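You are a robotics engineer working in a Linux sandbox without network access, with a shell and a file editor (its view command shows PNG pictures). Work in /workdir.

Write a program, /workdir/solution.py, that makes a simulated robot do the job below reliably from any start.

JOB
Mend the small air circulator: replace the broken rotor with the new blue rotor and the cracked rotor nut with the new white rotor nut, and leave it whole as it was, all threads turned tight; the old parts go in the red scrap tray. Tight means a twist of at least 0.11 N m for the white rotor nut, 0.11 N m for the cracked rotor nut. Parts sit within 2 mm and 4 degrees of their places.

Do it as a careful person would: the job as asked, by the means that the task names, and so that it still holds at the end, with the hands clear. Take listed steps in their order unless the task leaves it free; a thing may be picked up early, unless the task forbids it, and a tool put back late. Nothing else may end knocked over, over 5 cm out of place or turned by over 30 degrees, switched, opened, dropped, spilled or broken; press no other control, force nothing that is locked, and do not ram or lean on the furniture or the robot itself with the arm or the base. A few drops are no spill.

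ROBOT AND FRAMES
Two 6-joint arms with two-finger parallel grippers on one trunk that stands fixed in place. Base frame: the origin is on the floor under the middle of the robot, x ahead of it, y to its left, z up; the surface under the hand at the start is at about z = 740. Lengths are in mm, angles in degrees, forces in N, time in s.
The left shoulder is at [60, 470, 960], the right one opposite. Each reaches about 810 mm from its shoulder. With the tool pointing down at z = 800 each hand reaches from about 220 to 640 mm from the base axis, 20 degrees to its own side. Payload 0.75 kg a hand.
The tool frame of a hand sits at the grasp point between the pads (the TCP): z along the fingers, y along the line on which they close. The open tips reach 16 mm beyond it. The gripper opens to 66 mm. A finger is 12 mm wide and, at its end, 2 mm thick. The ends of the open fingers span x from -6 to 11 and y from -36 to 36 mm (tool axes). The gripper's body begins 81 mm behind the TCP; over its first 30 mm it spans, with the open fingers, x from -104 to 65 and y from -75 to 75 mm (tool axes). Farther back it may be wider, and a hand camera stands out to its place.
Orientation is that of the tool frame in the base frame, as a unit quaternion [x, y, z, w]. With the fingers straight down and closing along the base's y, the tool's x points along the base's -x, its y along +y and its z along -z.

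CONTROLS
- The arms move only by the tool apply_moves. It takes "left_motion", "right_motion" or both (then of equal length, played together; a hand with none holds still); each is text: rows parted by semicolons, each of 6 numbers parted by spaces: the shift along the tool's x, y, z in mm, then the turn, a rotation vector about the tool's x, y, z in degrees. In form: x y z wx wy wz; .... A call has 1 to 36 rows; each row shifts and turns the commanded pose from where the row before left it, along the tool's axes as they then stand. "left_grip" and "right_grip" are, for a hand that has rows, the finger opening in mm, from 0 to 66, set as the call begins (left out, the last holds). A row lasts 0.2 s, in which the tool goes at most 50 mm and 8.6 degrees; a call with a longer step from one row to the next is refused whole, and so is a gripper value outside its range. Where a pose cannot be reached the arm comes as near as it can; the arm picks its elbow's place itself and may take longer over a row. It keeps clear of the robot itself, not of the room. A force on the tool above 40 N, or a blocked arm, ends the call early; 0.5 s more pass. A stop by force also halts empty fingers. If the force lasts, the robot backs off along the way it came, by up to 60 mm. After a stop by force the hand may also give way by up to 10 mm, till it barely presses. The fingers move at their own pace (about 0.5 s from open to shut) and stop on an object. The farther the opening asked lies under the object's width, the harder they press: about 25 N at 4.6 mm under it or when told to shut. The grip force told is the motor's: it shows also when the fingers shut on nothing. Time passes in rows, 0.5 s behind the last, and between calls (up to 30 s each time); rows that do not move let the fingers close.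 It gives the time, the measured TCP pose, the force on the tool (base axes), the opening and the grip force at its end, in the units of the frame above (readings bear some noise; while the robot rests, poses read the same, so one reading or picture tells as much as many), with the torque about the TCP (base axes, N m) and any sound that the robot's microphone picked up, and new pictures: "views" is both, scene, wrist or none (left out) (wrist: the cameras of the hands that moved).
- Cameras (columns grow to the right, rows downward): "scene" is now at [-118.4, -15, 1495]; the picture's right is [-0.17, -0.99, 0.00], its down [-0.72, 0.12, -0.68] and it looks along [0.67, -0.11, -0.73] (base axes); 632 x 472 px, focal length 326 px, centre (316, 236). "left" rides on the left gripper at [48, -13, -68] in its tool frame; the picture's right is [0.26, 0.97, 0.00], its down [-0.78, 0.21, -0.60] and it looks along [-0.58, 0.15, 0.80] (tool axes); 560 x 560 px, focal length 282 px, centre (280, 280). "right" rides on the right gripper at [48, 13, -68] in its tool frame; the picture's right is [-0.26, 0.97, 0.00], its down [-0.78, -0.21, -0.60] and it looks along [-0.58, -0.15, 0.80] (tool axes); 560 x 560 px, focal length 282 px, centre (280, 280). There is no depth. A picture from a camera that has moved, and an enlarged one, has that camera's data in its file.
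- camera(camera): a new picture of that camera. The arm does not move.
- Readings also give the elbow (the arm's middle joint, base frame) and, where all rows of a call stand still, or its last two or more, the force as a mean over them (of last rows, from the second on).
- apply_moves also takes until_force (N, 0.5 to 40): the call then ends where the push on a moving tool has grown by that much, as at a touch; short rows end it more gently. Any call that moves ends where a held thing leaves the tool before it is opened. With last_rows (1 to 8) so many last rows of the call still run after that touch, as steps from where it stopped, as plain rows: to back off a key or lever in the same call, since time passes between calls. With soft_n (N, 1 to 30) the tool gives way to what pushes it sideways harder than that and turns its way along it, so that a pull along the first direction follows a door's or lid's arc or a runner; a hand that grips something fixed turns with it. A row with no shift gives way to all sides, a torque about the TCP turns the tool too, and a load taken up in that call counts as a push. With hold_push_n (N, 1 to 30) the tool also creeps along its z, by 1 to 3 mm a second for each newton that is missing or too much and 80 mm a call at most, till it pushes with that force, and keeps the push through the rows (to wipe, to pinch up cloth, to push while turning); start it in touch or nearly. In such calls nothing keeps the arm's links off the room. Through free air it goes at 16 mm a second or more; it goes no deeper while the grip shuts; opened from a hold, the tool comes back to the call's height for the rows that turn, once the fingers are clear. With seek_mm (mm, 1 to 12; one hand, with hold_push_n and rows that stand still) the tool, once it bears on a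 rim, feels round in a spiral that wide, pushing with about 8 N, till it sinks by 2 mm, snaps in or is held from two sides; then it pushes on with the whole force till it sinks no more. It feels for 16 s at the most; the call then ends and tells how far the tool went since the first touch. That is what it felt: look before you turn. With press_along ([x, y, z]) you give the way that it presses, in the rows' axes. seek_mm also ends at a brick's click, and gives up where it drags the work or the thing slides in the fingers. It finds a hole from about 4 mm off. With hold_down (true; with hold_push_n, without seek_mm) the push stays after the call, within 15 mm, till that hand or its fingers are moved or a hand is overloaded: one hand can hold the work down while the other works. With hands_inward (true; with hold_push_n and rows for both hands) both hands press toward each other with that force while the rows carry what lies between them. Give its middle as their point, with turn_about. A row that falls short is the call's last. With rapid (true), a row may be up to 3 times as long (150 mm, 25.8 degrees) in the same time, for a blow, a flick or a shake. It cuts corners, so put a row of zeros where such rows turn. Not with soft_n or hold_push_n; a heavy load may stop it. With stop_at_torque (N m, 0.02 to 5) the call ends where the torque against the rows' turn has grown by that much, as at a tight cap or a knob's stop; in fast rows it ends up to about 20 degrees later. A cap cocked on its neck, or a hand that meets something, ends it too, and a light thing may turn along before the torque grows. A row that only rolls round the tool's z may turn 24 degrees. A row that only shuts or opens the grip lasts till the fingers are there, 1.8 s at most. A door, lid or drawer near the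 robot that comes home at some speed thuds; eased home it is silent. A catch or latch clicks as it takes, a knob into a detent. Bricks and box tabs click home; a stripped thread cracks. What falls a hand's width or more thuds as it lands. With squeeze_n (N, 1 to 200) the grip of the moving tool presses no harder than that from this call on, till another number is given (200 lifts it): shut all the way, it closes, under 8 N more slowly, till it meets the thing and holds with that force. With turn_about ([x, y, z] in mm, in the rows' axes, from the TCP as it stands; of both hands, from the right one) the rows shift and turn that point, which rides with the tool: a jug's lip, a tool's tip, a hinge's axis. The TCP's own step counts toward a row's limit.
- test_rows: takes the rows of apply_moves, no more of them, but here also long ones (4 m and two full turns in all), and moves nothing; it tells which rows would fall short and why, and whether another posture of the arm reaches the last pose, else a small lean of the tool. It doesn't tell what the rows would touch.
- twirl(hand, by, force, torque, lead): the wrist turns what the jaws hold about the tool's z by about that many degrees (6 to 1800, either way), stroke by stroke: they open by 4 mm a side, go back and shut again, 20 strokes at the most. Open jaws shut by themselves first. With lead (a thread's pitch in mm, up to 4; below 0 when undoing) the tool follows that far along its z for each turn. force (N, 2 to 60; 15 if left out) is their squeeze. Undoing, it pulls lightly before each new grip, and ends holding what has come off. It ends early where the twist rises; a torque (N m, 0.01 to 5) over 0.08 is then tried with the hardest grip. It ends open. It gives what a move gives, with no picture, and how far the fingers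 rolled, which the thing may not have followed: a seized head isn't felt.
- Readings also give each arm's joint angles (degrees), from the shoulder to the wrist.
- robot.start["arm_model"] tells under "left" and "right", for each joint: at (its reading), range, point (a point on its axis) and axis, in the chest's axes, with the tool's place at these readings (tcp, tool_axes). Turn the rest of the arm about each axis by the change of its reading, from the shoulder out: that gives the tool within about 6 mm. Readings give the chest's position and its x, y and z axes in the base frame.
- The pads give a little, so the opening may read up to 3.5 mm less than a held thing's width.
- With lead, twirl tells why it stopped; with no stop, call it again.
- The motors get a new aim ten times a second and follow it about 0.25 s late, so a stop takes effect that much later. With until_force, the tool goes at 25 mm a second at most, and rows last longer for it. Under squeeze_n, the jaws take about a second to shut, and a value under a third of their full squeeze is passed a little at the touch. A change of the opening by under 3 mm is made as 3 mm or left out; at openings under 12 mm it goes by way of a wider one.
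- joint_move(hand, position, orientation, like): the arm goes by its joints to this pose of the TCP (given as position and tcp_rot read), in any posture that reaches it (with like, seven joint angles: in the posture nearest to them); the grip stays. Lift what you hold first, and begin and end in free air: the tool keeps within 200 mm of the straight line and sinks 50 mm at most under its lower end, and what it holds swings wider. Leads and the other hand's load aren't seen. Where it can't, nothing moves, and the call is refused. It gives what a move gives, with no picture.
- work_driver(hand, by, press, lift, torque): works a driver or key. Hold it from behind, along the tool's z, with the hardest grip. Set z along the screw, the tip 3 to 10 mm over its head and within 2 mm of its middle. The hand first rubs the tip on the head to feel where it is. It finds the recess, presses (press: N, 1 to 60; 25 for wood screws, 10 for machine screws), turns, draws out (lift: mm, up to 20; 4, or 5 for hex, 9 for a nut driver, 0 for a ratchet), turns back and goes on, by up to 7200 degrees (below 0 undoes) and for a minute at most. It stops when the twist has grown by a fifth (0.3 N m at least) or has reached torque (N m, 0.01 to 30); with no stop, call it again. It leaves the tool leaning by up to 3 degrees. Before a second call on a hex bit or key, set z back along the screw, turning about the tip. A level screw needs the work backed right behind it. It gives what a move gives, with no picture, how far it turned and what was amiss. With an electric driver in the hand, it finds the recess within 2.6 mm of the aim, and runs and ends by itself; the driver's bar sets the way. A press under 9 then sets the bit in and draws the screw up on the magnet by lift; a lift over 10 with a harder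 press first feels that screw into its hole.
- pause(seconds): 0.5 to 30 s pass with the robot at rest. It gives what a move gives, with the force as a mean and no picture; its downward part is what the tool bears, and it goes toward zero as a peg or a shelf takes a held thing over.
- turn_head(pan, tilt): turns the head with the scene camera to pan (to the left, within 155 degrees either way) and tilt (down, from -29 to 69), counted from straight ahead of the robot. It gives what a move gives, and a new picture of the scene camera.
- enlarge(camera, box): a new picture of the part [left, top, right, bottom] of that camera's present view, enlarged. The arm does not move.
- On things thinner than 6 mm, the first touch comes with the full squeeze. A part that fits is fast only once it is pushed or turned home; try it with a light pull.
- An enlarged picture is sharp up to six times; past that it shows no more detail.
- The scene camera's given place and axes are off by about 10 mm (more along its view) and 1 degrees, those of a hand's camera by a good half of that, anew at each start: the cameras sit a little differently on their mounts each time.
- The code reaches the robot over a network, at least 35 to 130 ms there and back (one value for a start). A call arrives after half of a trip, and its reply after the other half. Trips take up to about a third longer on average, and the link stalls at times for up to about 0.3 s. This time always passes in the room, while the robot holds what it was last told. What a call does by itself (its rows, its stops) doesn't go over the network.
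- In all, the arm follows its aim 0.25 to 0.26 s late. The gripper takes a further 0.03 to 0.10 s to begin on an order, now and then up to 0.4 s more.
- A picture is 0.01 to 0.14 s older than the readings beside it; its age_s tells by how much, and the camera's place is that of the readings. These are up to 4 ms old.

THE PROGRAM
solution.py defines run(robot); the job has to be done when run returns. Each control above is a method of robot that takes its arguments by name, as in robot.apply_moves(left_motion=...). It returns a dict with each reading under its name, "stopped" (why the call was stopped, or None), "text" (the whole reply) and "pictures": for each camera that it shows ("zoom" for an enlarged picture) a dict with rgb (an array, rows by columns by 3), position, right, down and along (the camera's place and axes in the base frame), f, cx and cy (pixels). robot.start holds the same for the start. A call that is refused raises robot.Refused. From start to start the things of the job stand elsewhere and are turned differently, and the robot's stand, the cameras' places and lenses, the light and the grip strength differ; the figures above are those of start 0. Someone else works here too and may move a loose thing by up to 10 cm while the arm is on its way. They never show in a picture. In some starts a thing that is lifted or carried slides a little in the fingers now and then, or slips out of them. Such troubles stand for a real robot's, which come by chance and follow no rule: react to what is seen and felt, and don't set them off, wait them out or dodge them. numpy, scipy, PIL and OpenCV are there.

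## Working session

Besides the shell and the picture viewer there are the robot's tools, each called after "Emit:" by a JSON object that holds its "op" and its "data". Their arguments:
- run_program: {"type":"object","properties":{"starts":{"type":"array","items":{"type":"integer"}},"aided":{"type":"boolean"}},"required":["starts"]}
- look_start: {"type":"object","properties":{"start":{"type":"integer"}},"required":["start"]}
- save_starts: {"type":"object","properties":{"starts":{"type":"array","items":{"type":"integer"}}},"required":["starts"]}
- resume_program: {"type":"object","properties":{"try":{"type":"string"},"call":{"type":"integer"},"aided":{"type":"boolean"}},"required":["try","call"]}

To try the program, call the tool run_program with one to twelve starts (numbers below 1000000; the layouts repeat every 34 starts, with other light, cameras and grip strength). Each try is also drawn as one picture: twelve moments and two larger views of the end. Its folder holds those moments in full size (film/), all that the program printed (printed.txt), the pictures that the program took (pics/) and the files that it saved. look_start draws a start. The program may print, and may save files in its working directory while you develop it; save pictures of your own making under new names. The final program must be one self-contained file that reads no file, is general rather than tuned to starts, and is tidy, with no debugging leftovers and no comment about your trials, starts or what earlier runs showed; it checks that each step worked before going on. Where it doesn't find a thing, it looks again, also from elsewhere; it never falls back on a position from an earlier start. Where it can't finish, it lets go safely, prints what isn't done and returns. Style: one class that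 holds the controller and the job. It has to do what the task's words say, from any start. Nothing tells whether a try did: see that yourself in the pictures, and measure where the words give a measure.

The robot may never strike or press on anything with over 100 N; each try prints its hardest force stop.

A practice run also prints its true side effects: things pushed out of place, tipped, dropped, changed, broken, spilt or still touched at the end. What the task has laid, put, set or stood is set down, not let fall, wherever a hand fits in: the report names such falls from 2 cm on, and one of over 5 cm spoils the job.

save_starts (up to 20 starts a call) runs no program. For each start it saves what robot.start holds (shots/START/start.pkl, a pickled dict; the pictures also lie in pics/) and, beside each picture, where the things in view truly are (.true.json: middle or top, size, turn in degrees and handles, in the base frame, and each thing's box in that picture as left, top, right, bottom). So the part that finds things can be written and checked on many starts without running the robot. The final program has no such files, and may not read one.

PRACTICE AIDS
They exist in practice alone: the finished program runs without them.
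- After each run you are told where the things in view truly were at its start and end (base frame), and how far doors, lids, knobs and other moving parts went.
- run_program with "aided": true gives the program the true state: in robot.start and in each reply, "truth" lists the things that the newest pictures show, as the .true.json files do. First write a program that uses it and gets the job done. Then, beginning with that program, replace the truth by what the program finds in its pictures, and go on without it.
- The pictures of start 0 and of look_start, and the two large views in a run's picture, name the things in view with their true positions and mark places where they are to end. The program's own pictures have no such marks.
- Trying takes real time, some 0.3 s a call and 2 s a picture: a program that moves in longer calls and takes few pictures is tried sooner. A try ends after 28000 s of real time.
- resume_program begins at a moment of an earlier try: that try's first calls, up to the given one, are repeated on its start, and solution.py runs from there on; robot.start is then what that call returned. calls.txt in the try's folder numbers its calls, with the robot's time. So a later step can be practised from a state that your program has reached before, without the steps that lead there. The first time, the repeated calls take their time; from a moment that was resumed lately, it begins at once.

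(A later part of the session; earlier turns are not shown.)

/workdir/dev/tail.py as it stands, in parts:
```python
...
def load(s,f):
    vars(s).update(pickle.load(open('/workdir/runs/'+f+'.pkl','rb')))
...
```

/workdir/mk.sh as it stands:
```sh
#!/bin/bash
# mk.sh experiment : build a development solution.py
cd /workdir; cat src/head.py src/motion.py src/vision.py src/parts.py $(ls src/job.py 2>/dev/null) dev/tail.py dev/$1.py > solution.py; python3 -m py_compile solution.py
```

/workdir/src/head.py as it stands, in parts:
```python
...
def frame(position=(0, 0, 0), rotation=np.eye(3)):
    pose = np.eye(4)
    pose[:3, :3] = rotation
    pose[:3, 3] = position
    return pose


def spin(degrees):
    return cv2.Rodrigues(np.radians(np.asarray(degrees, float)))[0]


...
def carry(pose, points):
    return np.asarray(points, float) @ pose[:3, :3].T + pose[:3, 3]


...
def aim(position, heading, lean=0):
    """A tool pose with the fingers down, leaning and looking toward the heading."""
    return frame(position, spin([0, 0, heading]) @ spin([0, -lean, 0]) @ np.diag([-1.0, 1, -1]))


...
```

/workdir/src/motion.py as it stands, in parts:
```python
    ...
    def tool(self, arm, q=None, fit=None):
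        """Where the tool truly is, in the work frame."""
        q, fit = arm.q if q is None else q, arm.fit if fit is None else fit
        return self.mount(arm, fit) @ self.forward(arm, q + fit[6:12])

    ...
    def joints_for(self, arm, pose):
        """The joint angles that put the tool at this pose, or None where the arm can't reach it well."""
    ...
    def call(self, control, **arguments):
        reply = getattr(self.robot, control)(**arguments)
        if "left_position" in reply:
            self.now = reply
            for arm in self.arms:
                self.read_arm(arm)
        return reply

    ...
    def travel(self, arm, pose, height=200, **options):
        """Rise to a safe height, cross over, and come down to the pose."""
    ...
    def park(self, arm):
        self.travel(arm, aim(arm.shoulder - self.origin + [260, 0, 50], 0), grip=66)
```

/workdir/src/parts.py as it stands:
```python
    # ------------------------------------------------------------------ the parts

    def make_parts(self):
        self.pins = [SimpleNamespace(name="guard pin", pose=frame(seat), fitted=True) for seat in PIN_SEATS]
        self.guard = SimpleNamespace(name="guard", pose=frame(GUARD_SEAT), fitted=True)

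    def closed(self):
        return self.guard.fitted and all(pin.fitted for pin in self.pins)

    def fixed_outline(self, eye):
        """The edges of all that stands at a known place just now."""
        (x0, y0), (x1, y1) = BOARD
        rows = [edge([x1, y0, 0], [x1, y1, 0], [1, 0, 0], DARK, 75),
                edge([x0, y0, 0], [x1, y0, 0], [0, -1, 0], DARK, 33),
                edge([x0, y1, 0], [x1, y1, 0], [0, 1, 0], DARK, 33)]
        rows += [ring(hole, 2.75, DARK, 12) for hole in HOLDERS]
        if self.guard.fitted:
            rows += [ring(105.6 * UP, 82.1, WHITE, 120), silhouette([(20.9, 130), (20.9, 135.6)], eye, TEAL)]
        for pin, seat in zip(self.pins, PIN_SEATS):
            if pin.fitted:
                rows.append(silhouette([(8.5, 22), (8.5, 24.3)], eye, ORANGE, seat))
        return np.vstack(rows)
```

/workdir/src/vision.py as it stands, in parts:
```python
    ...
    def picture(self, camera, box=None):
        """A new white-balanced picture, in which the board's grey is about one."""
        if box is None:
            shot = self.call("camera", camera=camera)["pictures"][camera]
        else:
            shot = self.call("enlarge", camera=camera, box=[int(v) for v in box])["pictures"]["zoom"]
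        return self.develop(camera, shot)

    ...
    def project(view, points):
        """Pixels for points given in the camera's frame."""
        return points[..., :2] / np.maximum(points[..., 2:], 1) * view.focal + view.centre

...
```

```bash
cd /workdir; cat dev/x3.py dev/x4.py dev/x5.py dev/x6.py; cat dev/geo.py; cat mont.py; ls shots/0 shots/0/pics; cat shots/0/pics/*scene*.true.json | head -c 3500
```

```text
def main(s):
    load(s,'012_start0/g');s.true0=np.array([470,-235,749]);a=s.right
    P=PIN_SEATS[0]+23.7*UP;G=np.array([2,0,9.5]);hd,lean=0,15
    p=carry(s.tool(a),G);T0=s.tool(a)
    for f in (2,4,6):
        for turn in (25,-25,0):
            p[2]=carry(s.tool(a),G)[2]
            qs=[]
            T1=frame(p)@frame(rotation=spin([0,0,turn]))@frame(-carry(T0,G))@T0
            q1=s.joints_for(a,T1);q0=a.q
            for u in np.linspace(0,1,9)[1:]:
                q=q0+(q1-q0)*u;T=s.tool(a,q);T=shifted(T,p-carry(T,G));q=s.joints_for(a,T)
                qs.append(q+a.sag+wind(s,a,q,G,f*UP)+[0,-.5,0,0,0,0])
            s.play(a,s.spaced(a,qs));print(f,turn,st(s,a,G))
        print(tr(s,'guard pin','small fan body'))
        if carry(s.tool(a),G)[2]>P[2]+8: break
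    zoom(s,a,P,90,'g2')
def main(s):
    begin(s);a=s.right;b=s.left
    calib(s,a,RV);s.park(a);calib(s,b,LV);dump(s,'cal')
    az=s.azimuth(b,np.zeros(3));H=np.array([0,0,136.])-4*along(az);tip=np.array([11,0,16.])
    s.travel(b,holding(H+25*UP,tip,az,48),height=230,grip=0);s.move(b,holding(H+2*UP,tip,az,48))
    for f in (6,15,22): s.creep(b,tip,carry(s.tool(b),tip)*[0,0,1]+H*[1,1,0]-.3*UP,force=-f*UP);print(st(s,b,tip))
    P=PIN_SEATS[0]+23.7*UP;G=np.array([2,0,9.5]);hd,lean=0,10
    s.travel(a,holding(P+14*UP,G,hd,lean),height=170,grip=28)
    s.move(a,holding(P,G,hd,lean));s.settle(a,G,P,.8,4)
    s.set_grip(a,0);print(st(s,a,G));dump(s,'g')
    if a.gap>19: return
    w=wind(s,a,a.q,G,UP)
    for f in range(1,32):
        p=carry(s.tool(a),G);q=s.joints_for(a,holding(P*[1,1,0]+p[2]*UP,G,hd,lean))
        s.play(a,s.spaced(a,[q+a.sag+w*f+[0,-.55,0,0,0,0]]))
        p=carry(s.tool(a),G);print('R',f,round(p[2]-P[2],1),s.now['right_wrist_force'][2],s.now['left_wrist_force'][2])
        if p[2]>P[2]+10: break
    print('T',tr(s,'guard pin','small fan body'))
def main(s):
    begin(s);a=s.right
    calib(s,a,RV);dump(s,'cal')
    P=PIN_SEATS[0]+23.7*UP;G=np.array([2,0,9.5]);hd,lean=0,10
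    s.travel(a,holding(P+14*UP,G,hd,lean),height=170,grip=28)
    s.move(a,holding(P,G,hd,lean));s.settle(a,G,P,.8,4)
    s.set_grip(a,0);print(st(s,a,G));dump(s,'g')
    if a.gap>19: return
    for z in (0,1.5,3,4.5,6,7.5,9,11,13,16,19,22,26,30):
        s.move(a,holding(P+z*UP,G,hd,lean),free=False) if 0 else None
    q0=a.q.copy();c0=a.command.copy();w=wind(s,a,q0,G,UP)
    for f in range(1,26):
        p=carry(s.tool(a),G);q=s.joints_for(a,holding(P*[1,1,0]+p[2]*UP,G,hd,lean))
        s.play(a,s.spaced(a,[q+a.sag+w*f+[0,-.55,0,0,0,0]]))
        p=carry(s.tool(a),G);print('R',f,round(p[2]-P[2],1),s.now['right_wrist_force'][2])
        if p[2]>P[2]+16: break
    print('T',tr(s,'guard pin','small fan body'))
def main(s):
    load(s,'025_start0/state');s.true0=np.array([470,-235,749]);a=s.right
    G=np.array([0,0,11.]);S=np.array([-115,200,25.])
    s.travel(a,holding(S+25*UP,G,60,0),height=170);snap(s,a,'a');s.move(a,holding(S,G,60,0),free=False);print(st(s,a,G));s.set_grip(a,44)
    s.move(a,holding(S+40*UP,G,60,0),free=False);print(tr(s,'broken rotor'));snap(s,a,'a2')
    F=np.array([0,-4,0.])
    around(s,a,F+90*UP,'s',90,[(0,0,150),(40,30,140),(-50,25,140),(100,10,150)])
    around(s,a,F+100*UP,'t',280,[(0,0,170),(90,0,170)])
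    around(s,a,np.array([50,174,20.]),'r',170,[(40,15,140),(0,25,140),(80,25,140)])
    around(s,a,np.array([-144,2,9.]),'w',70,[(40,0,130),(110,20,130),(-20,20,130)])
    dump(s)
import pickle,sys
src=''.join(open('/workdir/src/'+f+'.py').read() for f in ('head','motion','vision','parts'))
exec(src)
np.set_printoptions(precision=2,suppress=True,linewidth=200)
from scipy.optimize import least_squares
M=Mender.__new__(Mender)
def V(run,tag):
    d=pickle.load(open(f'/workdir/runs/{run}/v_{tag}.pkl','rb'));v=SimpleNamespace(**d)
    v.bgr=cv2.imread(f'/workdir/runs/{run}/v_{tag}.png');v.image=(v.bgr[...,::-1]/v.grey).astype(np.float32);return v
def draw(v,P,pose=np.eye(4),col=(0,255,0),im=None):
    im=v.bgr.copy() if im is None else im
    for u in M.project(v,carry(inv(v.pose)@pose,np.asarray(P)[:,:3])):
        if abs(u).max()<3000: cv2.circle(im,(int(u[0]),int(u[1])),1,col,-1)
    return im
def tri(*obs):
    f=least_squares(lambda p:np.concatenate([M.project(v,carry(inv(v.pose),p))-u for v,u in obs]),obs[0][0].pose[:3,3]+obs[0][0].pose[:3,2]*100);return f.x,np.abs(f.fun).max().round(1)
def onplane(v,u,k,val):
    d=v.pose[:3,:3]@np.r_[(np.array(u)-v.centre)/v.focal,1];p=v.pose[:3,3];return p+d*(val-p[k])/d[k]
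def sheet(ims,cols,sc=1):
    ims=[cv2.resize(i,(int(560*sc),int(560*sc)),interpolation=cv2.INTER_AREA) for i in ims];ims+=[0*ims[0]]*(-len(ims)%cols)
    cv2.imwrite('/workdir/pics/m.png',np.vstack([np.hstack(ims[i:i+cols]) for i in range(0,len(ims),cols)]))
def fitshape(vs,shape,g,sg,poses=None,free=[.3,.3,.3,.01,.01,.01],reaches=(14,10,7,5,3,3)):
    """fit shape parameters g (shape(g,eye)->outline) and a small nudge for each view"""
    g0=np.array(g,float);n=len(g0);x=np.r_[g0,np.zeros(6*len(vs))];x0=x.copy();sig=np.r_[sg,np.tile(free,len(vs))];poses=poses or [np.eye(4)]*len(vs)
    for reach in reaches:
        H=np.diag(sig**-2);b=(x-x0)/sig**2;st=[]
        for i,(v,P) in enumerate(zip(vs,poses)):
            k=np.r_[np.arange(n),n+6*i+np.arange(6)];rel=inv(v.pose)@P;y=x[k];R=rel@nudge(y[n:]);eye=inv(R)[:3,3];o=shape(y[:n],eye)
            f,nn,vis,good=M.find_edges(v,R,o,reach);u=M.project(v,carry(R,o[good,:3]));r=((u-f[good])*nn[good]).sum(1);J=[]
            for j in range(n+6):
                z=y.copy();z[j]+=.02;o2=shape(z[:n],eye) if j<n else o;u2=M.project(v,carry(rel@nudge(z[n:]),o2[:,:3]))
                m=norm(o2[None,:,:3]-o[good,None,:3],axis=2).argmin(1);d=((u2[m]-u)*nn[good]).sum(1)/.02
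                J.append(np.where(norm(o2[m,:3]-o[good,:3],axis=1)<.3,d,0))
            J=np.array(J).T;w=1/(max(.7,reach/4)**2+r**2)/2;H[np.ix_(k,k)]+=J.T@(J*w[:,None]);b[k]+=J.T@(w*r);st.append((good.sum(),(abs(r)<1.5).sum()))
        x=x-np.linalg.solve(H,b)
    print('g',x[:n],'sd',np.sqrt(np.diag(inv(H)))[:n],np.array(st).T);return x[:n],[P@nudge(x[n+6*i:n+6*i+6]) for i,P in enumerate(poses)]
import sys
from PIL import Image, ImageDraw
def mont(out,files,cols=2,scale=1):
    ims=[Image.open(f).convert('RGB') for f in files]
    ims=[i.resize((int(i.width*scale),int(i.height*scale)),Image.LANCZOS) for i in ims]
    w=max(i.width for i in ims);h=max(i.height for i in ims)
    W=Image.new('RGB',(w*cols,h*((len(ims)+cols-1)//cols)))
    for k,i in enumerate(ims):
        ImageDraw.Draw(i).text((3,3),files[k].replace('runs/','').replace('/pics',''),fill=(0,255,0))
        W.paste(i,(w*(k%cols),h*(k//cols)))
    W.save(out)
if __name__=='__main__':
    mont('/workdir/pics/m.png',sys.argv[3:],int(sys.argv[1]),float(sys.argv[2]))
shots/0:
pics
start.pkl

shots/0/pics:
000_left.json
000_left.png
000_left.true.json
000_right.json
000_right.png
000_right.true.json
000_scene.json
000_scene.png
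000_scene.true.json
{"time_s": 0.0, "things": [{"name": "blue rotor", "centre": [520.0, -61.0, 763.0], "size": [118.0, 121.0, 28.0], "yaw": -90.0, "tilt": 0, "foot_top_z": [749.0, 777.0], "box": [277, 238, 316, 267]}, {"name": "front guard", "centre": [470.0, -235.0, 864.0], "size": [202.0, 164.0, 42.0], "yaw": -90.0, "tilt": 0, "foot_top_z": [843.0, 885.0], "box": [323, 213, 396, 258]}, {"name": "white rotor nut", "centre": [326.0, -233.0, 758.0], "size": [26.0, 26.0, 18.0], "yaw": 18.0, "tilt": 0, "foot_top_z": [749.0, 767.0], "box": [364, 292, 375, 303]}, {"name": "guard pin", "centre": [470.0, -143.0, 854.0], "size": [17.0, 17.0, 25.0], "yaw": -90.0, "tilt": 0, "foot_top_z": [842.0, 867.0], "box": [324, 233, 330, 240]}, {"name": "guard pin", "centre": [470.0, -327.0, 854.0], "size": [17.0, 17.0, 25.0], "yaw": -90.0, "tilt": 0, "foot_top_z": [842.0, 867.0], "box": [390, 225, 396, 232]}, {"name": "broken rotor", "centre": [463.0, -238.0, 835.0], "size": [118.0, 106.0, 28.0], "yaw": -90.0, "tilt": 0, "foot_top_z": [821.0, 849.0], "box": [338, 231, 381, 254]}, {"name": "cracked rotor nut", "centre": [470.0, -235.0, 858.0], "size": [26.0, 26.0, 18.0], "yaw": -90.0, "tilt": 0, "foot_top_z": [849.0, 867.0]}, {"name": "red scrap tray", "top": [450.0, 119.0, 753.0], "size": [156.0, 252.0], "yaw": -90.0}, {"name": "small fan body", "centre": [470.0, -235.0, 804.0], "size": [204.0, 198.0, 110.0], "yaw": -90.0, "tilt": 0, "foot_top_z": [749.0, 859.0], "box": [323, 212, 397, 275]}, {"name": "red scrap tray", "centre": [450.0, 119.0, 760.0], "size": [164.0, 260.0, 22.0], "yaw": -90.0, "tilt": 0, "foot_top_z": [749.0, 771.0], "box": [202, 238, 268, 323]}, {"name": "fan parts board", "centre": [450.0, -170.0, 750.0], "size": [750.0, 330.0, 21.0], "yaw": -90.0, "tilt": 0, "foot_top_z":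 [740.0, 761.0], "box": [201, 214, 485, 339]}]}
```

View /workdir/start0/pics/000_scene.png

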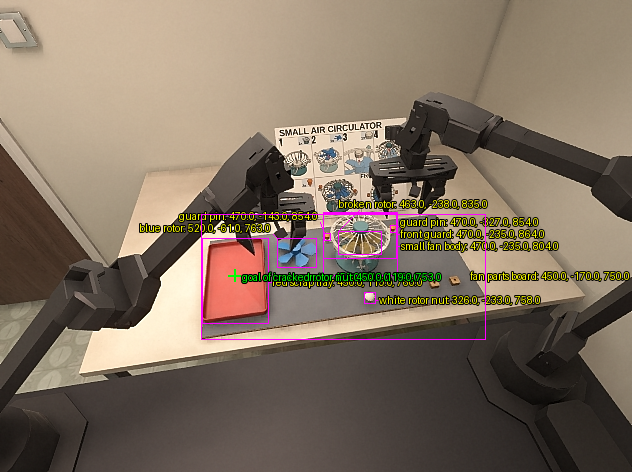

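```bash
cd /workdir; cat > dev/lay.py <<'E'
import json,numpy as np,pickle
for i in range(34):
    th=[]
    for c in ('scene','left','right'):
        th+=json.load(open(f'shots/{i}/pics/000_{c}.true.json'))['things']
    def g(n):
        for t in th:
            if t['name']==n and 'centre' in t: return t
    s=pickle.load(open(f'shots/{i}/start.pkl','rb'))
    f=np.array(g('small fan body')['centre']);o=''
    for n in ('white rotor nut','blue rotor','red scrap tray','fan parts board'):
        t=g(n)
        if t is None: o+=' None';continue
        p=np.array(t['centre']);o+=' | %s y%d R%d L%d'%((p-f)[:2].astype(int).tolist(),t['yaw'],np.hypot(p[0]-60,p[1]+470),np.hypot(p[0]-60,p[1]-470)) if n!='fan parts board' else ''
    print(i,f[:2].astype(int).tolist(),g('small fan body')['yaw'],'R%d'%np.hypot(f[0]-60,f[1]+470),o)
E
python3 dev/lay.py; cat runs/026_start0/out.txt | tail -5; ls runs/026_start0 runs/025_start0 runs/020_start0
```

```text
0 [470, -235] -90.0 R472  | [-144, 2] y18 R356 L751 | [50, 174] y-90 R615 L702 | [-20, 354] y-90 R706 L524
1 [420, -85] -90.0 R527  | [-41, -150] y-95 R396 L773 | [50, 174] y-90 R693 L559 | [-20, 354] y-90 R813 L394
2 [470, -185] -90.0 R499  | [-180, -186] y149 R250 L871 | [50, 174] y-90 R649 L665 | [-20, 354] y-90 R748 L492
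3 [420, -185] -90.0 R459  | [-27, -188] y-152 R346 L906 | [50, 174] y-90 R615 L632 | [-20, 354] y-90 R723 L454
4 [520, -235] -90.0 R516  | [-92, -202] y-89 R369 L978 | [50, 174] y-90 R653 L736 | [-20, 354] y-90 R735 L562
5 [470, -135] -90.0 R529  | [-167, -65] y144 R363 L712 | [50, 174] y-90 R686 L630 | [-20, 354] y-90 R791 L463
6 [420, -85] -90.0 R527  | [37, -177] y-146 R448 L832 | [50, 174] y-90 R693 L559 | [-20, 354] y-90 R813 L394
7 [470, -35] -90.0 R597  | [-160, -192] y81 R348 L740 | [50, 174] y-90 R763 L566 | [-20, 354] y-90 R880 L418
8 [470, -135] -90.0 R529  | [-88, 141] y24 R574 L564 | [50, 174] y-90 R686 L630 | [-20, 354] y-90 R791 L463
9 [420, -185] -90.0 R459  | [7, -161] y66 R387 L894 | [50, 174] y-90 R615 L632 | [-20, 354] y-90 R723 L454
10 [470, -135] -90.0 R529  | [-153, -87] y149 R357 L738 | [50, 174] y-90 R686 L630 | [-20, 354] y-90 R791 L463
11 [420, -135] -90.0 R491  | [-147, -81] y-54 R331 L718 | [-49, 191] y97 R611 L517 | [-20, 354] y-90 R768 L422
12 [520, -235] -90.0 R516  | [-21, -162] y-98 R445 L971 | [50, 174] y-90 R653 L736 | [-20, 354] y-90 R735 L562
13 [420, -85] -90.0 R527  | [-94, -169] y68 R342 L771 | [50, 174] y-90 R693 L559 | [-20, 354] y-90 R813 L394
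14 [420, -235] -90.0 R429  | [-37, -172] y135 R329 L934 | [50, 174] y-90 R579 L670 | [-20, 354] y-90 R680 L488
15 [420, -85] -90.0 R527  | [39, -183] y150 R447 L838 | [50, 174] y-90 R693 L559 | [-20, 354] y-90 R813 L394
16 [470, -135] -90.0 R529  | [-169, 24] y-113 R432 L629 | [50, 174] y-90 R686 L630 | [-20, 354] y-90 R791 L463
17 [520, -185] -90.0 R541  | [-133, 70] y53 R482 L670 | [50, 174] y-90 R686 L701 | [-20, 354] y-90 R775 L533
18 [470, -135] -90.0 R529  | [-173, -36] y-9 R381 L683 | [50, 174] y-90 R686 L630 | [-20, 354] y-90 R791 L463
19 [420, -85] -90.0 R527  | [-21, -180] y4 R396 L809 | [50, 174] y-90 R693 L559 | [-20, 354] y-90 R813 L394
20 [470, -85] -90.0 R562  | [-135, -22] y-148 R455 L639 | [29, 183] y-90 R717 L575 | [-20, 354] y-90 R835 L438
21 [420, -185] -90.0 R459  | [-57, 164] y14 R541 L576 | [50, 174] y-90 R615 L632 | [-20, 354] y-90 R723 L454
22 [520, -185] -90.0 R541  | [-115, -143] y-147 R373 L869 | [50, 174] y-90 R686 L701 | [-20, 354] y-90 R775 L533
23 [420, -185] -90.0 R459  | [-24, -134] y-69 R368 L857 | [50, 174] y-90 R615 L632 | [-20, 354] y-90 R723 L454
24 [470, -185] -90.0 R499  | [-30, -183] y33 R393 L920 | [50, 174] y-90 R649 L665 | [-20, 354] y-90 R748 L492
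25 [420, -85] -90.0 R527  | [-141, -138] y-132 R330 L726 | [50, 174] y-90 R693 L559 | [-20, 354] y-90 R813 L394
26 [470, -35] -90.0 R597  | [20, -178] y-116 R500 L807 | [50, 174] y-90 R763 L566 | [-20, 354] y-90 R880 L418
27 [470, -135] -90.0 R529  | [-157, -78] y137 R360 L728 | [50, 174] y-90 R686 L630 | [-20, 354] y-90 R791 L463
28 [470, -85] -90.0 R562  | [13, -137] y-46 R490 L811 | [50, 174] y-90 R723 L597 | [-20, 354] y-90 R835 L438
29 [420, -85] -90.0 R527  | [-32, -179] y84 R387 L803 | [50, 174] y-90 R693 L559 | [-20, 354] y-90 R813 L394
30 [570, -185] -90.0 R584  | [16, -135] y122 R546 L949 | [-2, 183] y-4 R690 L693 | [-20, 354] y-90 R805 L575
31 [520, -135] -90.0 R569  | [-154, -193] y-154 R337 L854 | [-35, 185] y99 R671 L597 | [-20, 354] y-90 R817 L506
32 [470, -135] -90.0 R529  | [-178, -121] y9 R315 L762 | [50, 174] y-90 R686 L630 | [-20, 354] y-90 R791 L463
33 [470, -35] -90.0 R597  | [-149, 30] y66 R533 L541 | [50, 174] y-90 R763 L566 | [-20, 354] y-90 R880 L418
5 pt [-115.33  201.42   25.6 ] lag [-0.45  0.38  1.01  0.33 -0.5  -0.71] F [0.5 0.5 3.5] M [-0.05  0.02 -0.03] gap 30.8/25
[([-121.0, 193.0, 14.0], -61.0, 0)]
dump state at call 40 t 673.3
real time 80 cpu 1
runs/020_start0:
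calls.txt
film
film.png
log.pkl
out.txt
pics
printed.txt
solution.py
state.pkl
v_a0.pkl
v_a0.png
v_a1.pkl
v_a1.png
v_n0.pkl
v_n0.png
v_n1.pkl
v_n1.png
v_n2.pkl
v_n2.png
v_n3.pkl
v_n3.png
v_o0.pkl
v_o0.png
v_o1.pkl
v_o1.png
v_o2.pkl
v_o2.png
v_q0.pkl
v_q0.png
v_q1.pkl
v_q1.png
v_q2.pkl
v_q2.png

runs/025_start0:
calls.txt
film
film.png
g.pkl
log.pkl
out.txt
pics
printed.txt
solution.py
state.pkl
v_b.pkl
v_b.png
v_c.pkl
v_c.png
v_d0.pkl
v_d0.png
v_d1.pkl
v_d1.png
v_d2.pkl
v_d2.png
v_e0.pkl
v_e0.png
v_e1.pkl
v_e1.png
v_e2.pkl
v_e2.png
v_f.pkl
v_f.png
v_g.pkl
v_g.png

runs/026_start0:
calls.txt
film
film.png
log.pkl
out.txt
pics
printed.txt
solution.py
state.pkl
v_a.pkl
v_a.png
v_a2.pkl
v_a2.png
v_r0.pkl
v_r0.png
v_r1.pkl
v_r1.png
v_r2.pkl
v_r2.png
v_s0.pkl
v_s0.png
v_s1.pkl
v_s1.png
v_s2.pkl
v_s2.png
v_s3.pkl
v_s3.png
v_t0.pkl
v_t0.png
v_t1.pkl
v_t1.png
v_w0.pkl
v_w0.png
v_w1.pkl
v_w1.png
v_w2.pkl
v_w2.png
```

```bash
cd /workdir; python3 mont.py 4 0.7 runs/025_start0/v_{b,c,f,g}.png runs/026_start0/v_{a,a2,s0,s1,t0,r0,r1,w0}.png
```

```text
(no output)
```

View /workdir/pics/m.png

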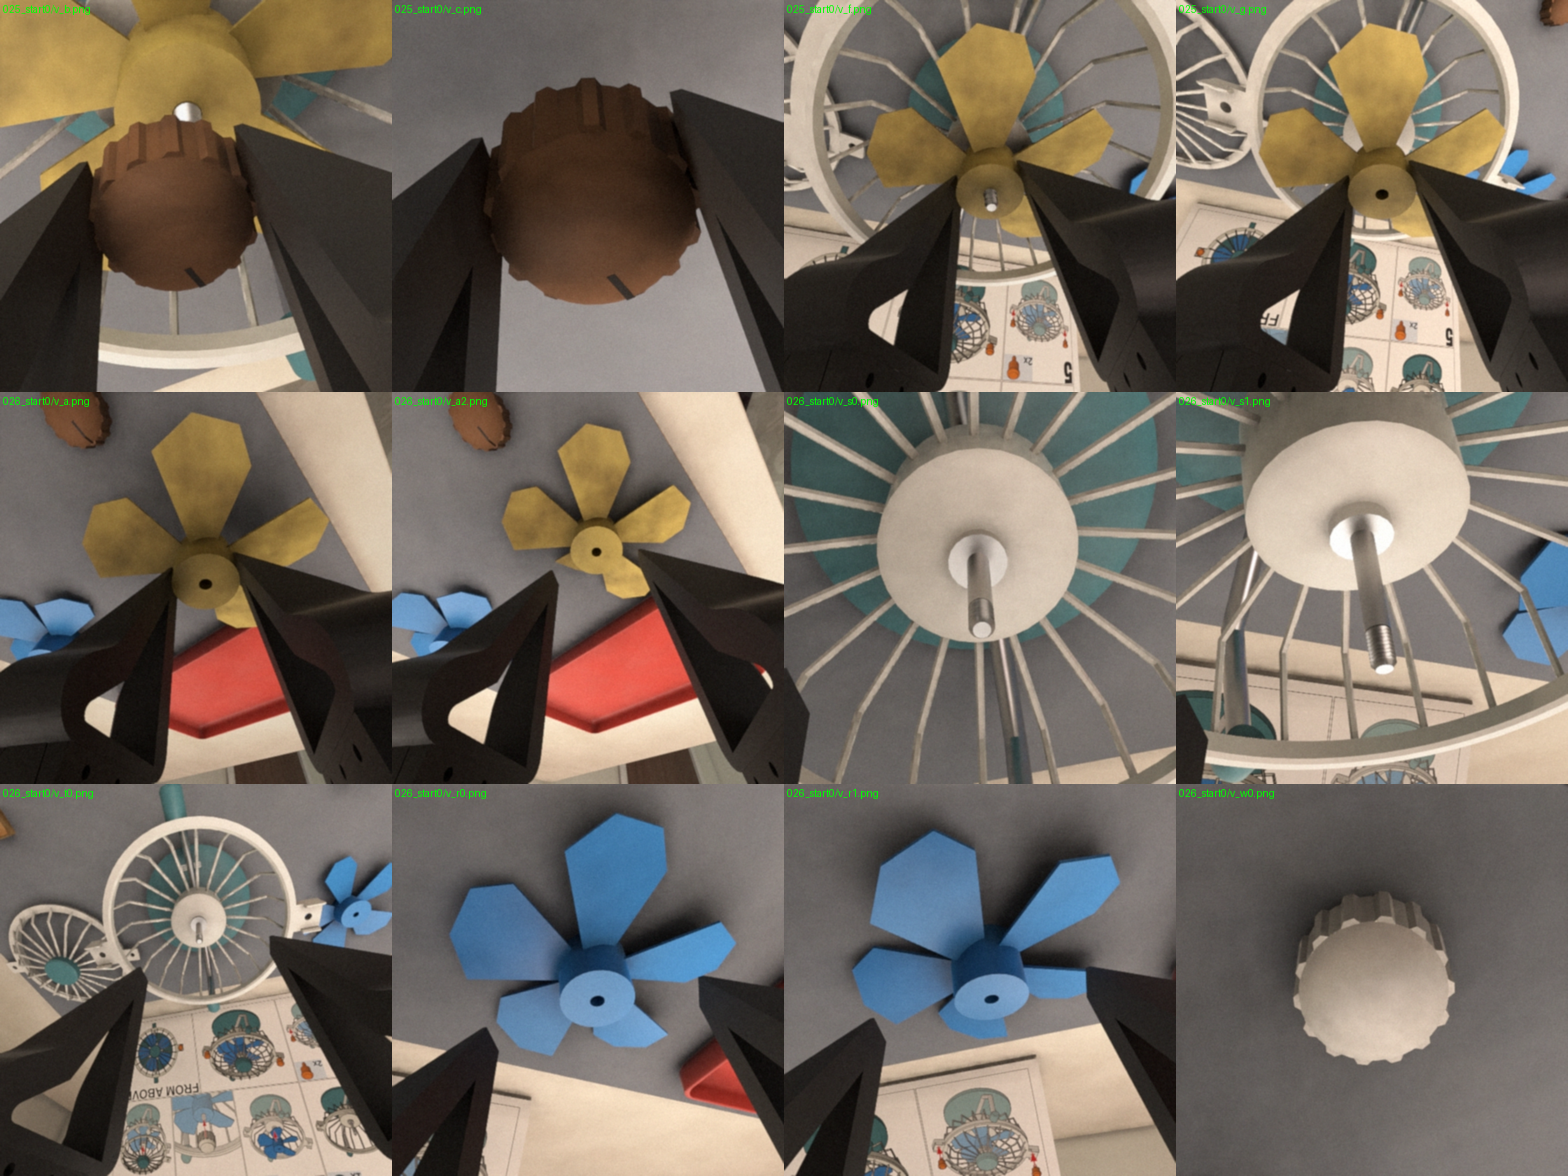

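```bash
cd /workdir; ls runs/01[4-9]_start0/v_*.png | tr '\n' ' '; cat dev/ba2.py | head -50
```

```text
runs/017_start0/v_a.png runs/017_start0/v_b.png runs/017_start0/v_c.png runs/017_start0/v_d.png runs/017_start0/v_e.png runs/018_start0/v_h0.png runs/018_start0/v_h1.png runs/018_start0/v_h2.png runs/018_start0/v_k0.png runs/018_start0/v_k1.png runs/018_start0/v_k2.png runs/018_start0/v_l0.png runs/018_start0/v_l1.png runs/018_start0/v_l2.png runs/018_start0/v_l3.png runs/018_start0/v_p0.png runs/019_start0/v_g0.png runs/019_start0/v_g1.png runs/019_start0/v_g2.png runs/019_start0/v_hub0.png runs/019_start0/v_hub1.png runs/019_start0/v_hub2.png runs/019_start0/v_i0.png runs/019_start0/v_i1.png exec(open('/workdir/dev/geo.py').read())
import glob,os
def block(c,h,z,r):
    rows=[ring(c+z*UP,r,DARK,16)]
    for k in range(4):
        o=along(90*k);t=np.cross(UP,o);rows.append(edge(c+o*h-t*(h-2)+z*UP,c+o*h+t*(h-2)+z*UP,o,ORANGE+WHITE,8))
    return np.vstack(rows)
def fixed(g,eye=None):
    (x0,y0),(x1,y1)=BOARD
    rows=[edge([x1+g[9],y0,0],[x1+g[9],y1,0],[1,0,0],DARK,75),edge([x0,y0-g[9],0],[x1,y0-g[9],0],[0,-1,0],DARK,33),edge([x0,y1+g[9],0],[x1,y1+g[9],0],[0,1,0],DARK,33)]
    rows+=[block(h*[1,1,0],g[6],g[7],g[8]) for h in HOLDERS]
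    rows+=[ring(g[0]*UP,g[1],WHITE,120),ring(g[2]*UP,g[3],TEAL,48)]+[ring(p+g[4]*UP,g[5],ORANGE,32) for p in PIN_SEATS]
    rows=np.vstack(rows)
    return rows
def mask(o,eye):
    far=((eye-o[:,:3])*o[:,6:9]).sum(1)<0
    m=np.ones(len(o),bool);k=len(o)-112;m[k:]=far[k:];return m
g=np.r_[104.2,82,134.2,20.9,22.9,8.5,11.06,12,3.3,-1.2,FINGER_EDGES.ravel()];gs=np.r_[2,1,2,1,2,.5,.5,.05,.3,1,np.full(18,2.5)];g0=g.copy()
def fing(g,gap):
    return np.vstack([edge(*(ends+[0,gap/2,0])*[1,side,1],np.multiply(out,[1,side,1]),DARK,count) for ends,out,count in zip(g[10:].reshape(3,2,3),([1,1,0],[0,-1,1],[-1,-1,0]),(20,6,30)) for side in (1,-1)])
FITS=dict(pickle.load(open('/workdir/dev/ba.pkl','rb')))
S=[]
for d in sorted(glob.glob('/workdir/runs/027_*')):
    run=os.path.basename(d);st=pickle.load(open(d+'/state.pkl','rb'));m=Mender.__new__(Mender);vars(m).update(st);a=m.right
    vs=[V(run,f[-6:-4]) for f in sorted(glob.glob(d+'/v_*.png'))]
    S.append(SimpleNamespace(m=m,a=a,vs=vs,fit=FITS[run],nd=np.zeros((len(vs),6)),run=run))
def rel(s,v,fit,nd):
    A=frame([0,0,80]);return A@nudge(nd)@inv(A)@s.m.seen_from(s.a,v.q,fit)
for reach in (12,8,5,4,3,3):
    HG=np.diag(gs**-2);bG=(g-g0)/gs**2;keep=[]
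    for s in S:
        n=18+6*len(s.vs);sig=np.r_[FIT_SPREAD,np.tile(VIEW_NOISE,len(s.vs))];x=np.r_[s.fit,s.nd.ravel()]
        H=np.zeros((n+len(g),)*2);H[:n,:n]=np.diag(sig**-2);b=np.r_[x/sig**2,0*g];s.h=[]
        for i,v in enumerate(s.vs):
            R=rel(s,v,s.fit,s.nd[i]);o=fixed(g);f,nn,vis,good=M.find_edges(v,R,o,max(2,reach*(v.focal/1100)**.7));good&=mask(o,inv(R)[:3,3])
            fn=lambda y:((M.project(v,carry(rel(s,v,y[:18],y[18:24]),fixed(y[24:])[good,:3] if (y[24:]!=g).any() else o[good,:3]))-f[good])*nn[good]).sum(1)
            r,J=slopes(fn,np.r_[s.fit,s.nd[i],g]);w=1/(max(.5,reach/6)**2+r**2)/3;k=np.r_[np.arange(18),18+6*i+np.arange(6),n+np.arange(len(g))]
            H[np.ix_(k,k)]+=J.T@(J*w[:,None]);b[k]+=J.T@(w*r);s.h.append(round(float((abs(r)<1).mean()),2))
        v=SimpleNamespace(**vars(s.vs[0]));v.image=np.minimum(v.image,.75);v.hidden=0*v.hidden;k=np.r_[np.arange(18),n+np.arange(len(g))]
        f,nn,vis,good=M.find_edges(v,s.m.seen_from(s.a,None,s.fit),fing(g,v.gap),reach)
        r,J=slopes(lambda y:((M.project(v,carry(s.m.seen_from(s.a,None,y[:18]),fing(y[18:],v.gap)[good,:3]))-f[good])*nn[good]).sum(1),np.r_[s.fit,g]);w=1/(max(.5,reach/4)**2+r**2)/12
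        H[np.ix_(k,k)]+=J.T@(J*w[:,None]);b[k]+=J.T@(w*r);s.h=[(abs(r)<1).mean()]
        r,J=slopes(lambda y:np.array([carry(s.m.tool(s.a,q,y),[2,0,16])[2]-z for q,z in s.m.touches]),s.fit);H[:18,:18]+=J.T@J/.3**2;b[:18]+=J.T@r/.3**2
        Hi=inv(H[:n,:n]);HG+=H[n:,n:]-H[n:,:n]@Hi@H[:n,n:];bG+=b[n:]-H[n:,:n]@Hi@b[:n];keep.append((Hi,H[:n,n:],b[:n]))
    dg=-np.linalg.solve(HG,bG);g=g+dg
    for s,(Hi,C,b) in zip(S,keep):
        dx=-Hi@(b+C@dg);s.fit=s.fit+dx[:18];s.nd=s.nd+dx[18:].reshape(-1,6);s.sd=np.sqrt(np.diag(Hi))[:6]
    print(reach,g[:10])
print(g[10:].reshape(3,6));print('sd',np.sqrt(np.diag(inv(HG))))
for s in S: print(s.run,s.fit[:6],'touch',np.array([carry(s.m.tool(s.a,q,s.fit),[2,0,16])[2]-z for q,z in s.m.touches]),'nd',s.nd.std(0),min(s.h))
```

```bash
cd /workdir; python3 mont.py 4 0.7 runs/019_start0/v_{g0,g1,hub0,i0}.png runs/018_start0/v_{l0,l1,h0,p0}.png runs/020_start0/v_{a0,q0,o0,o1}.png
```

```text
(no output)
```

View /workdir/pics/m.png

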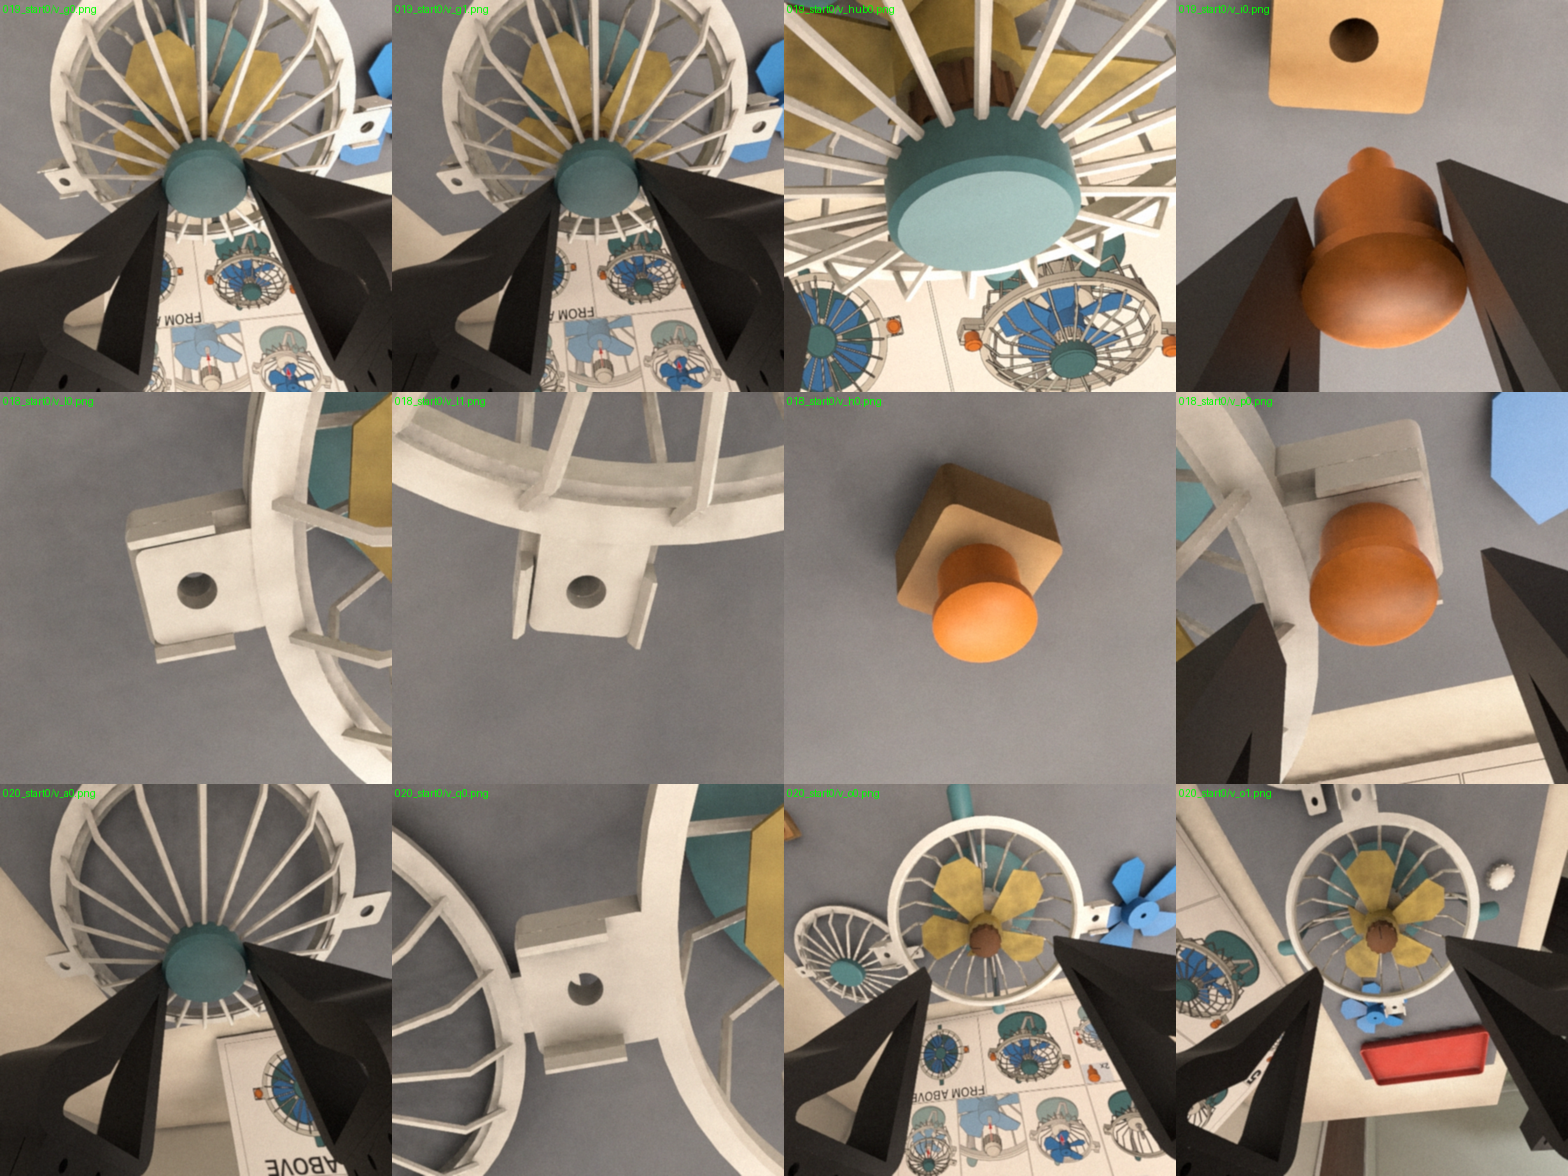

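```bash
cd /workdir; cat > dev/x8.py <<'E'
def main(s):
    a=s.right;s.origin=np.array([0,0,749.]);s.park(s.left);s.call('turn_head',pan=-10,tilt=25)
    for i,(hd,lean) in enumerate([(90,-30),(0,-25),(-90,0),(180-40,0)]):
        T=aim([330,-110,400],hd,0)
        T=frame(T[:3,3],spin([0,-20,0])@T[:3,:3])
        if s.joints_for(a,T) is None: print('no',i);continue
        s.travel(a,T,height=300,grip=30);v=s.picture('scene')
        u=s.project(v,carry(inv(v.pose)@s.tool(a),[0,0,-90]));u=np.clip(u,130,[500,340]);v=s.picture('scene',[u[0]-130,u[1]-130,u[0]+130,u[1]+130])
        im=np.clip(v.image**.5*200,0,255)[...,::-1].astype(np.uint8).copy()
        P=lambda p:tuple(s.project(v,carry(inv(v.pose)@s.tool(a),p)).astype(int).tolist())
        for z in (16,-40,-81,-111,-150):
            for k,(p,q) in enumerate((([-104,0,z],[104,0,z]),([0,-75,z],[0,75,z]))):
                cv2.line(im,P(p),P(q),(0,255*k,255),1)
            for x in (-100,-50,0,50,100): cv2.circle(im,P([x,0,z]),2,(255,0,0),-1)
        cv2.circle(im,P([48,13,-68]),4,(255,255,0),-1)
        cv2.imwrite('h%d.png'%i,im)
E
./mk.sh x8
```

```text
(no output)
```

Emit:
{"op": "run_program", "data": {"starts": [0], "aided": true}}

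```text
start 0: the program ran to its end; ended at 39 s after 17 calls; force stops 0; side effects: none; picture: runs/028_start0/film.png
truly, at the start (base frame, mm): blue rotor middle [520.0, -61.0, 763.0], turned -90.0 degrees; front guard middle [470.0, -235.0, 864.0], turned -90.0 degrees; white rotor nut middle [326.0, -233.0, 758.0], turned 18.0 degrees; guard pin middle [470.0, -143.0, 854.0], turned -90.0 degrees; guard pin middle [470.0, -327.0, 854.0], turned -90.0 degrees; broken rotor middle [463.0, -238.0, 835.0], turned -90.0 degrees; cracked rotor nut middle [470.0, -235.0, 858.0], turned -90.0 degrees; red scrap tray top [450.0, 119.0, 753.0], turned -90.0 degrees; small fan body middle [470.0, -235.0, 804.0], turned -90.0 degrees; red scrap tray middle [450.0, 119.0, 760.0], turned -90.0 degrees; fan parts board middle [450.0, -170.0, 750.0], turned -90.0 degrees
truly, at the end (base frame, mm): blue rotor middle [520.0, -61.0, 763.0], turned -90.0 degrees; front guard middle [470.0, -235.0, 864.0], turned -90.0 degrees; white rotor nut middle [326.0, -233.0, 758.0], turned 18.0 degrees; guard pin middle [470.0, -143.0, 854.0], turned -90.0 degrees; guard pin middle [470.0, -327.0, 854.0], turned -90.0 degrees; broken rotor middle [463.0, -238.0, 835.0], turned -90.0 degrees; cracked rotor nut middle [470.0, -235.0, 858.0], turned -90.0 degrees; red scrap tray top [450.0, 119.0, 753.0], turned -90.0 degrees; small fan body middle [470.0, -235.0, 804.0], turned -90.0 degrees; fan parts board middle [450.0, -170.0, 750.0], turned -90.0 degrees
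```

```bash
cd /workdir; cat runs/028_start0/out.txt; python3 mont.py 2 1.2 runs/028_start0/h?.png
```

```text
real time 26 cpu 1
```

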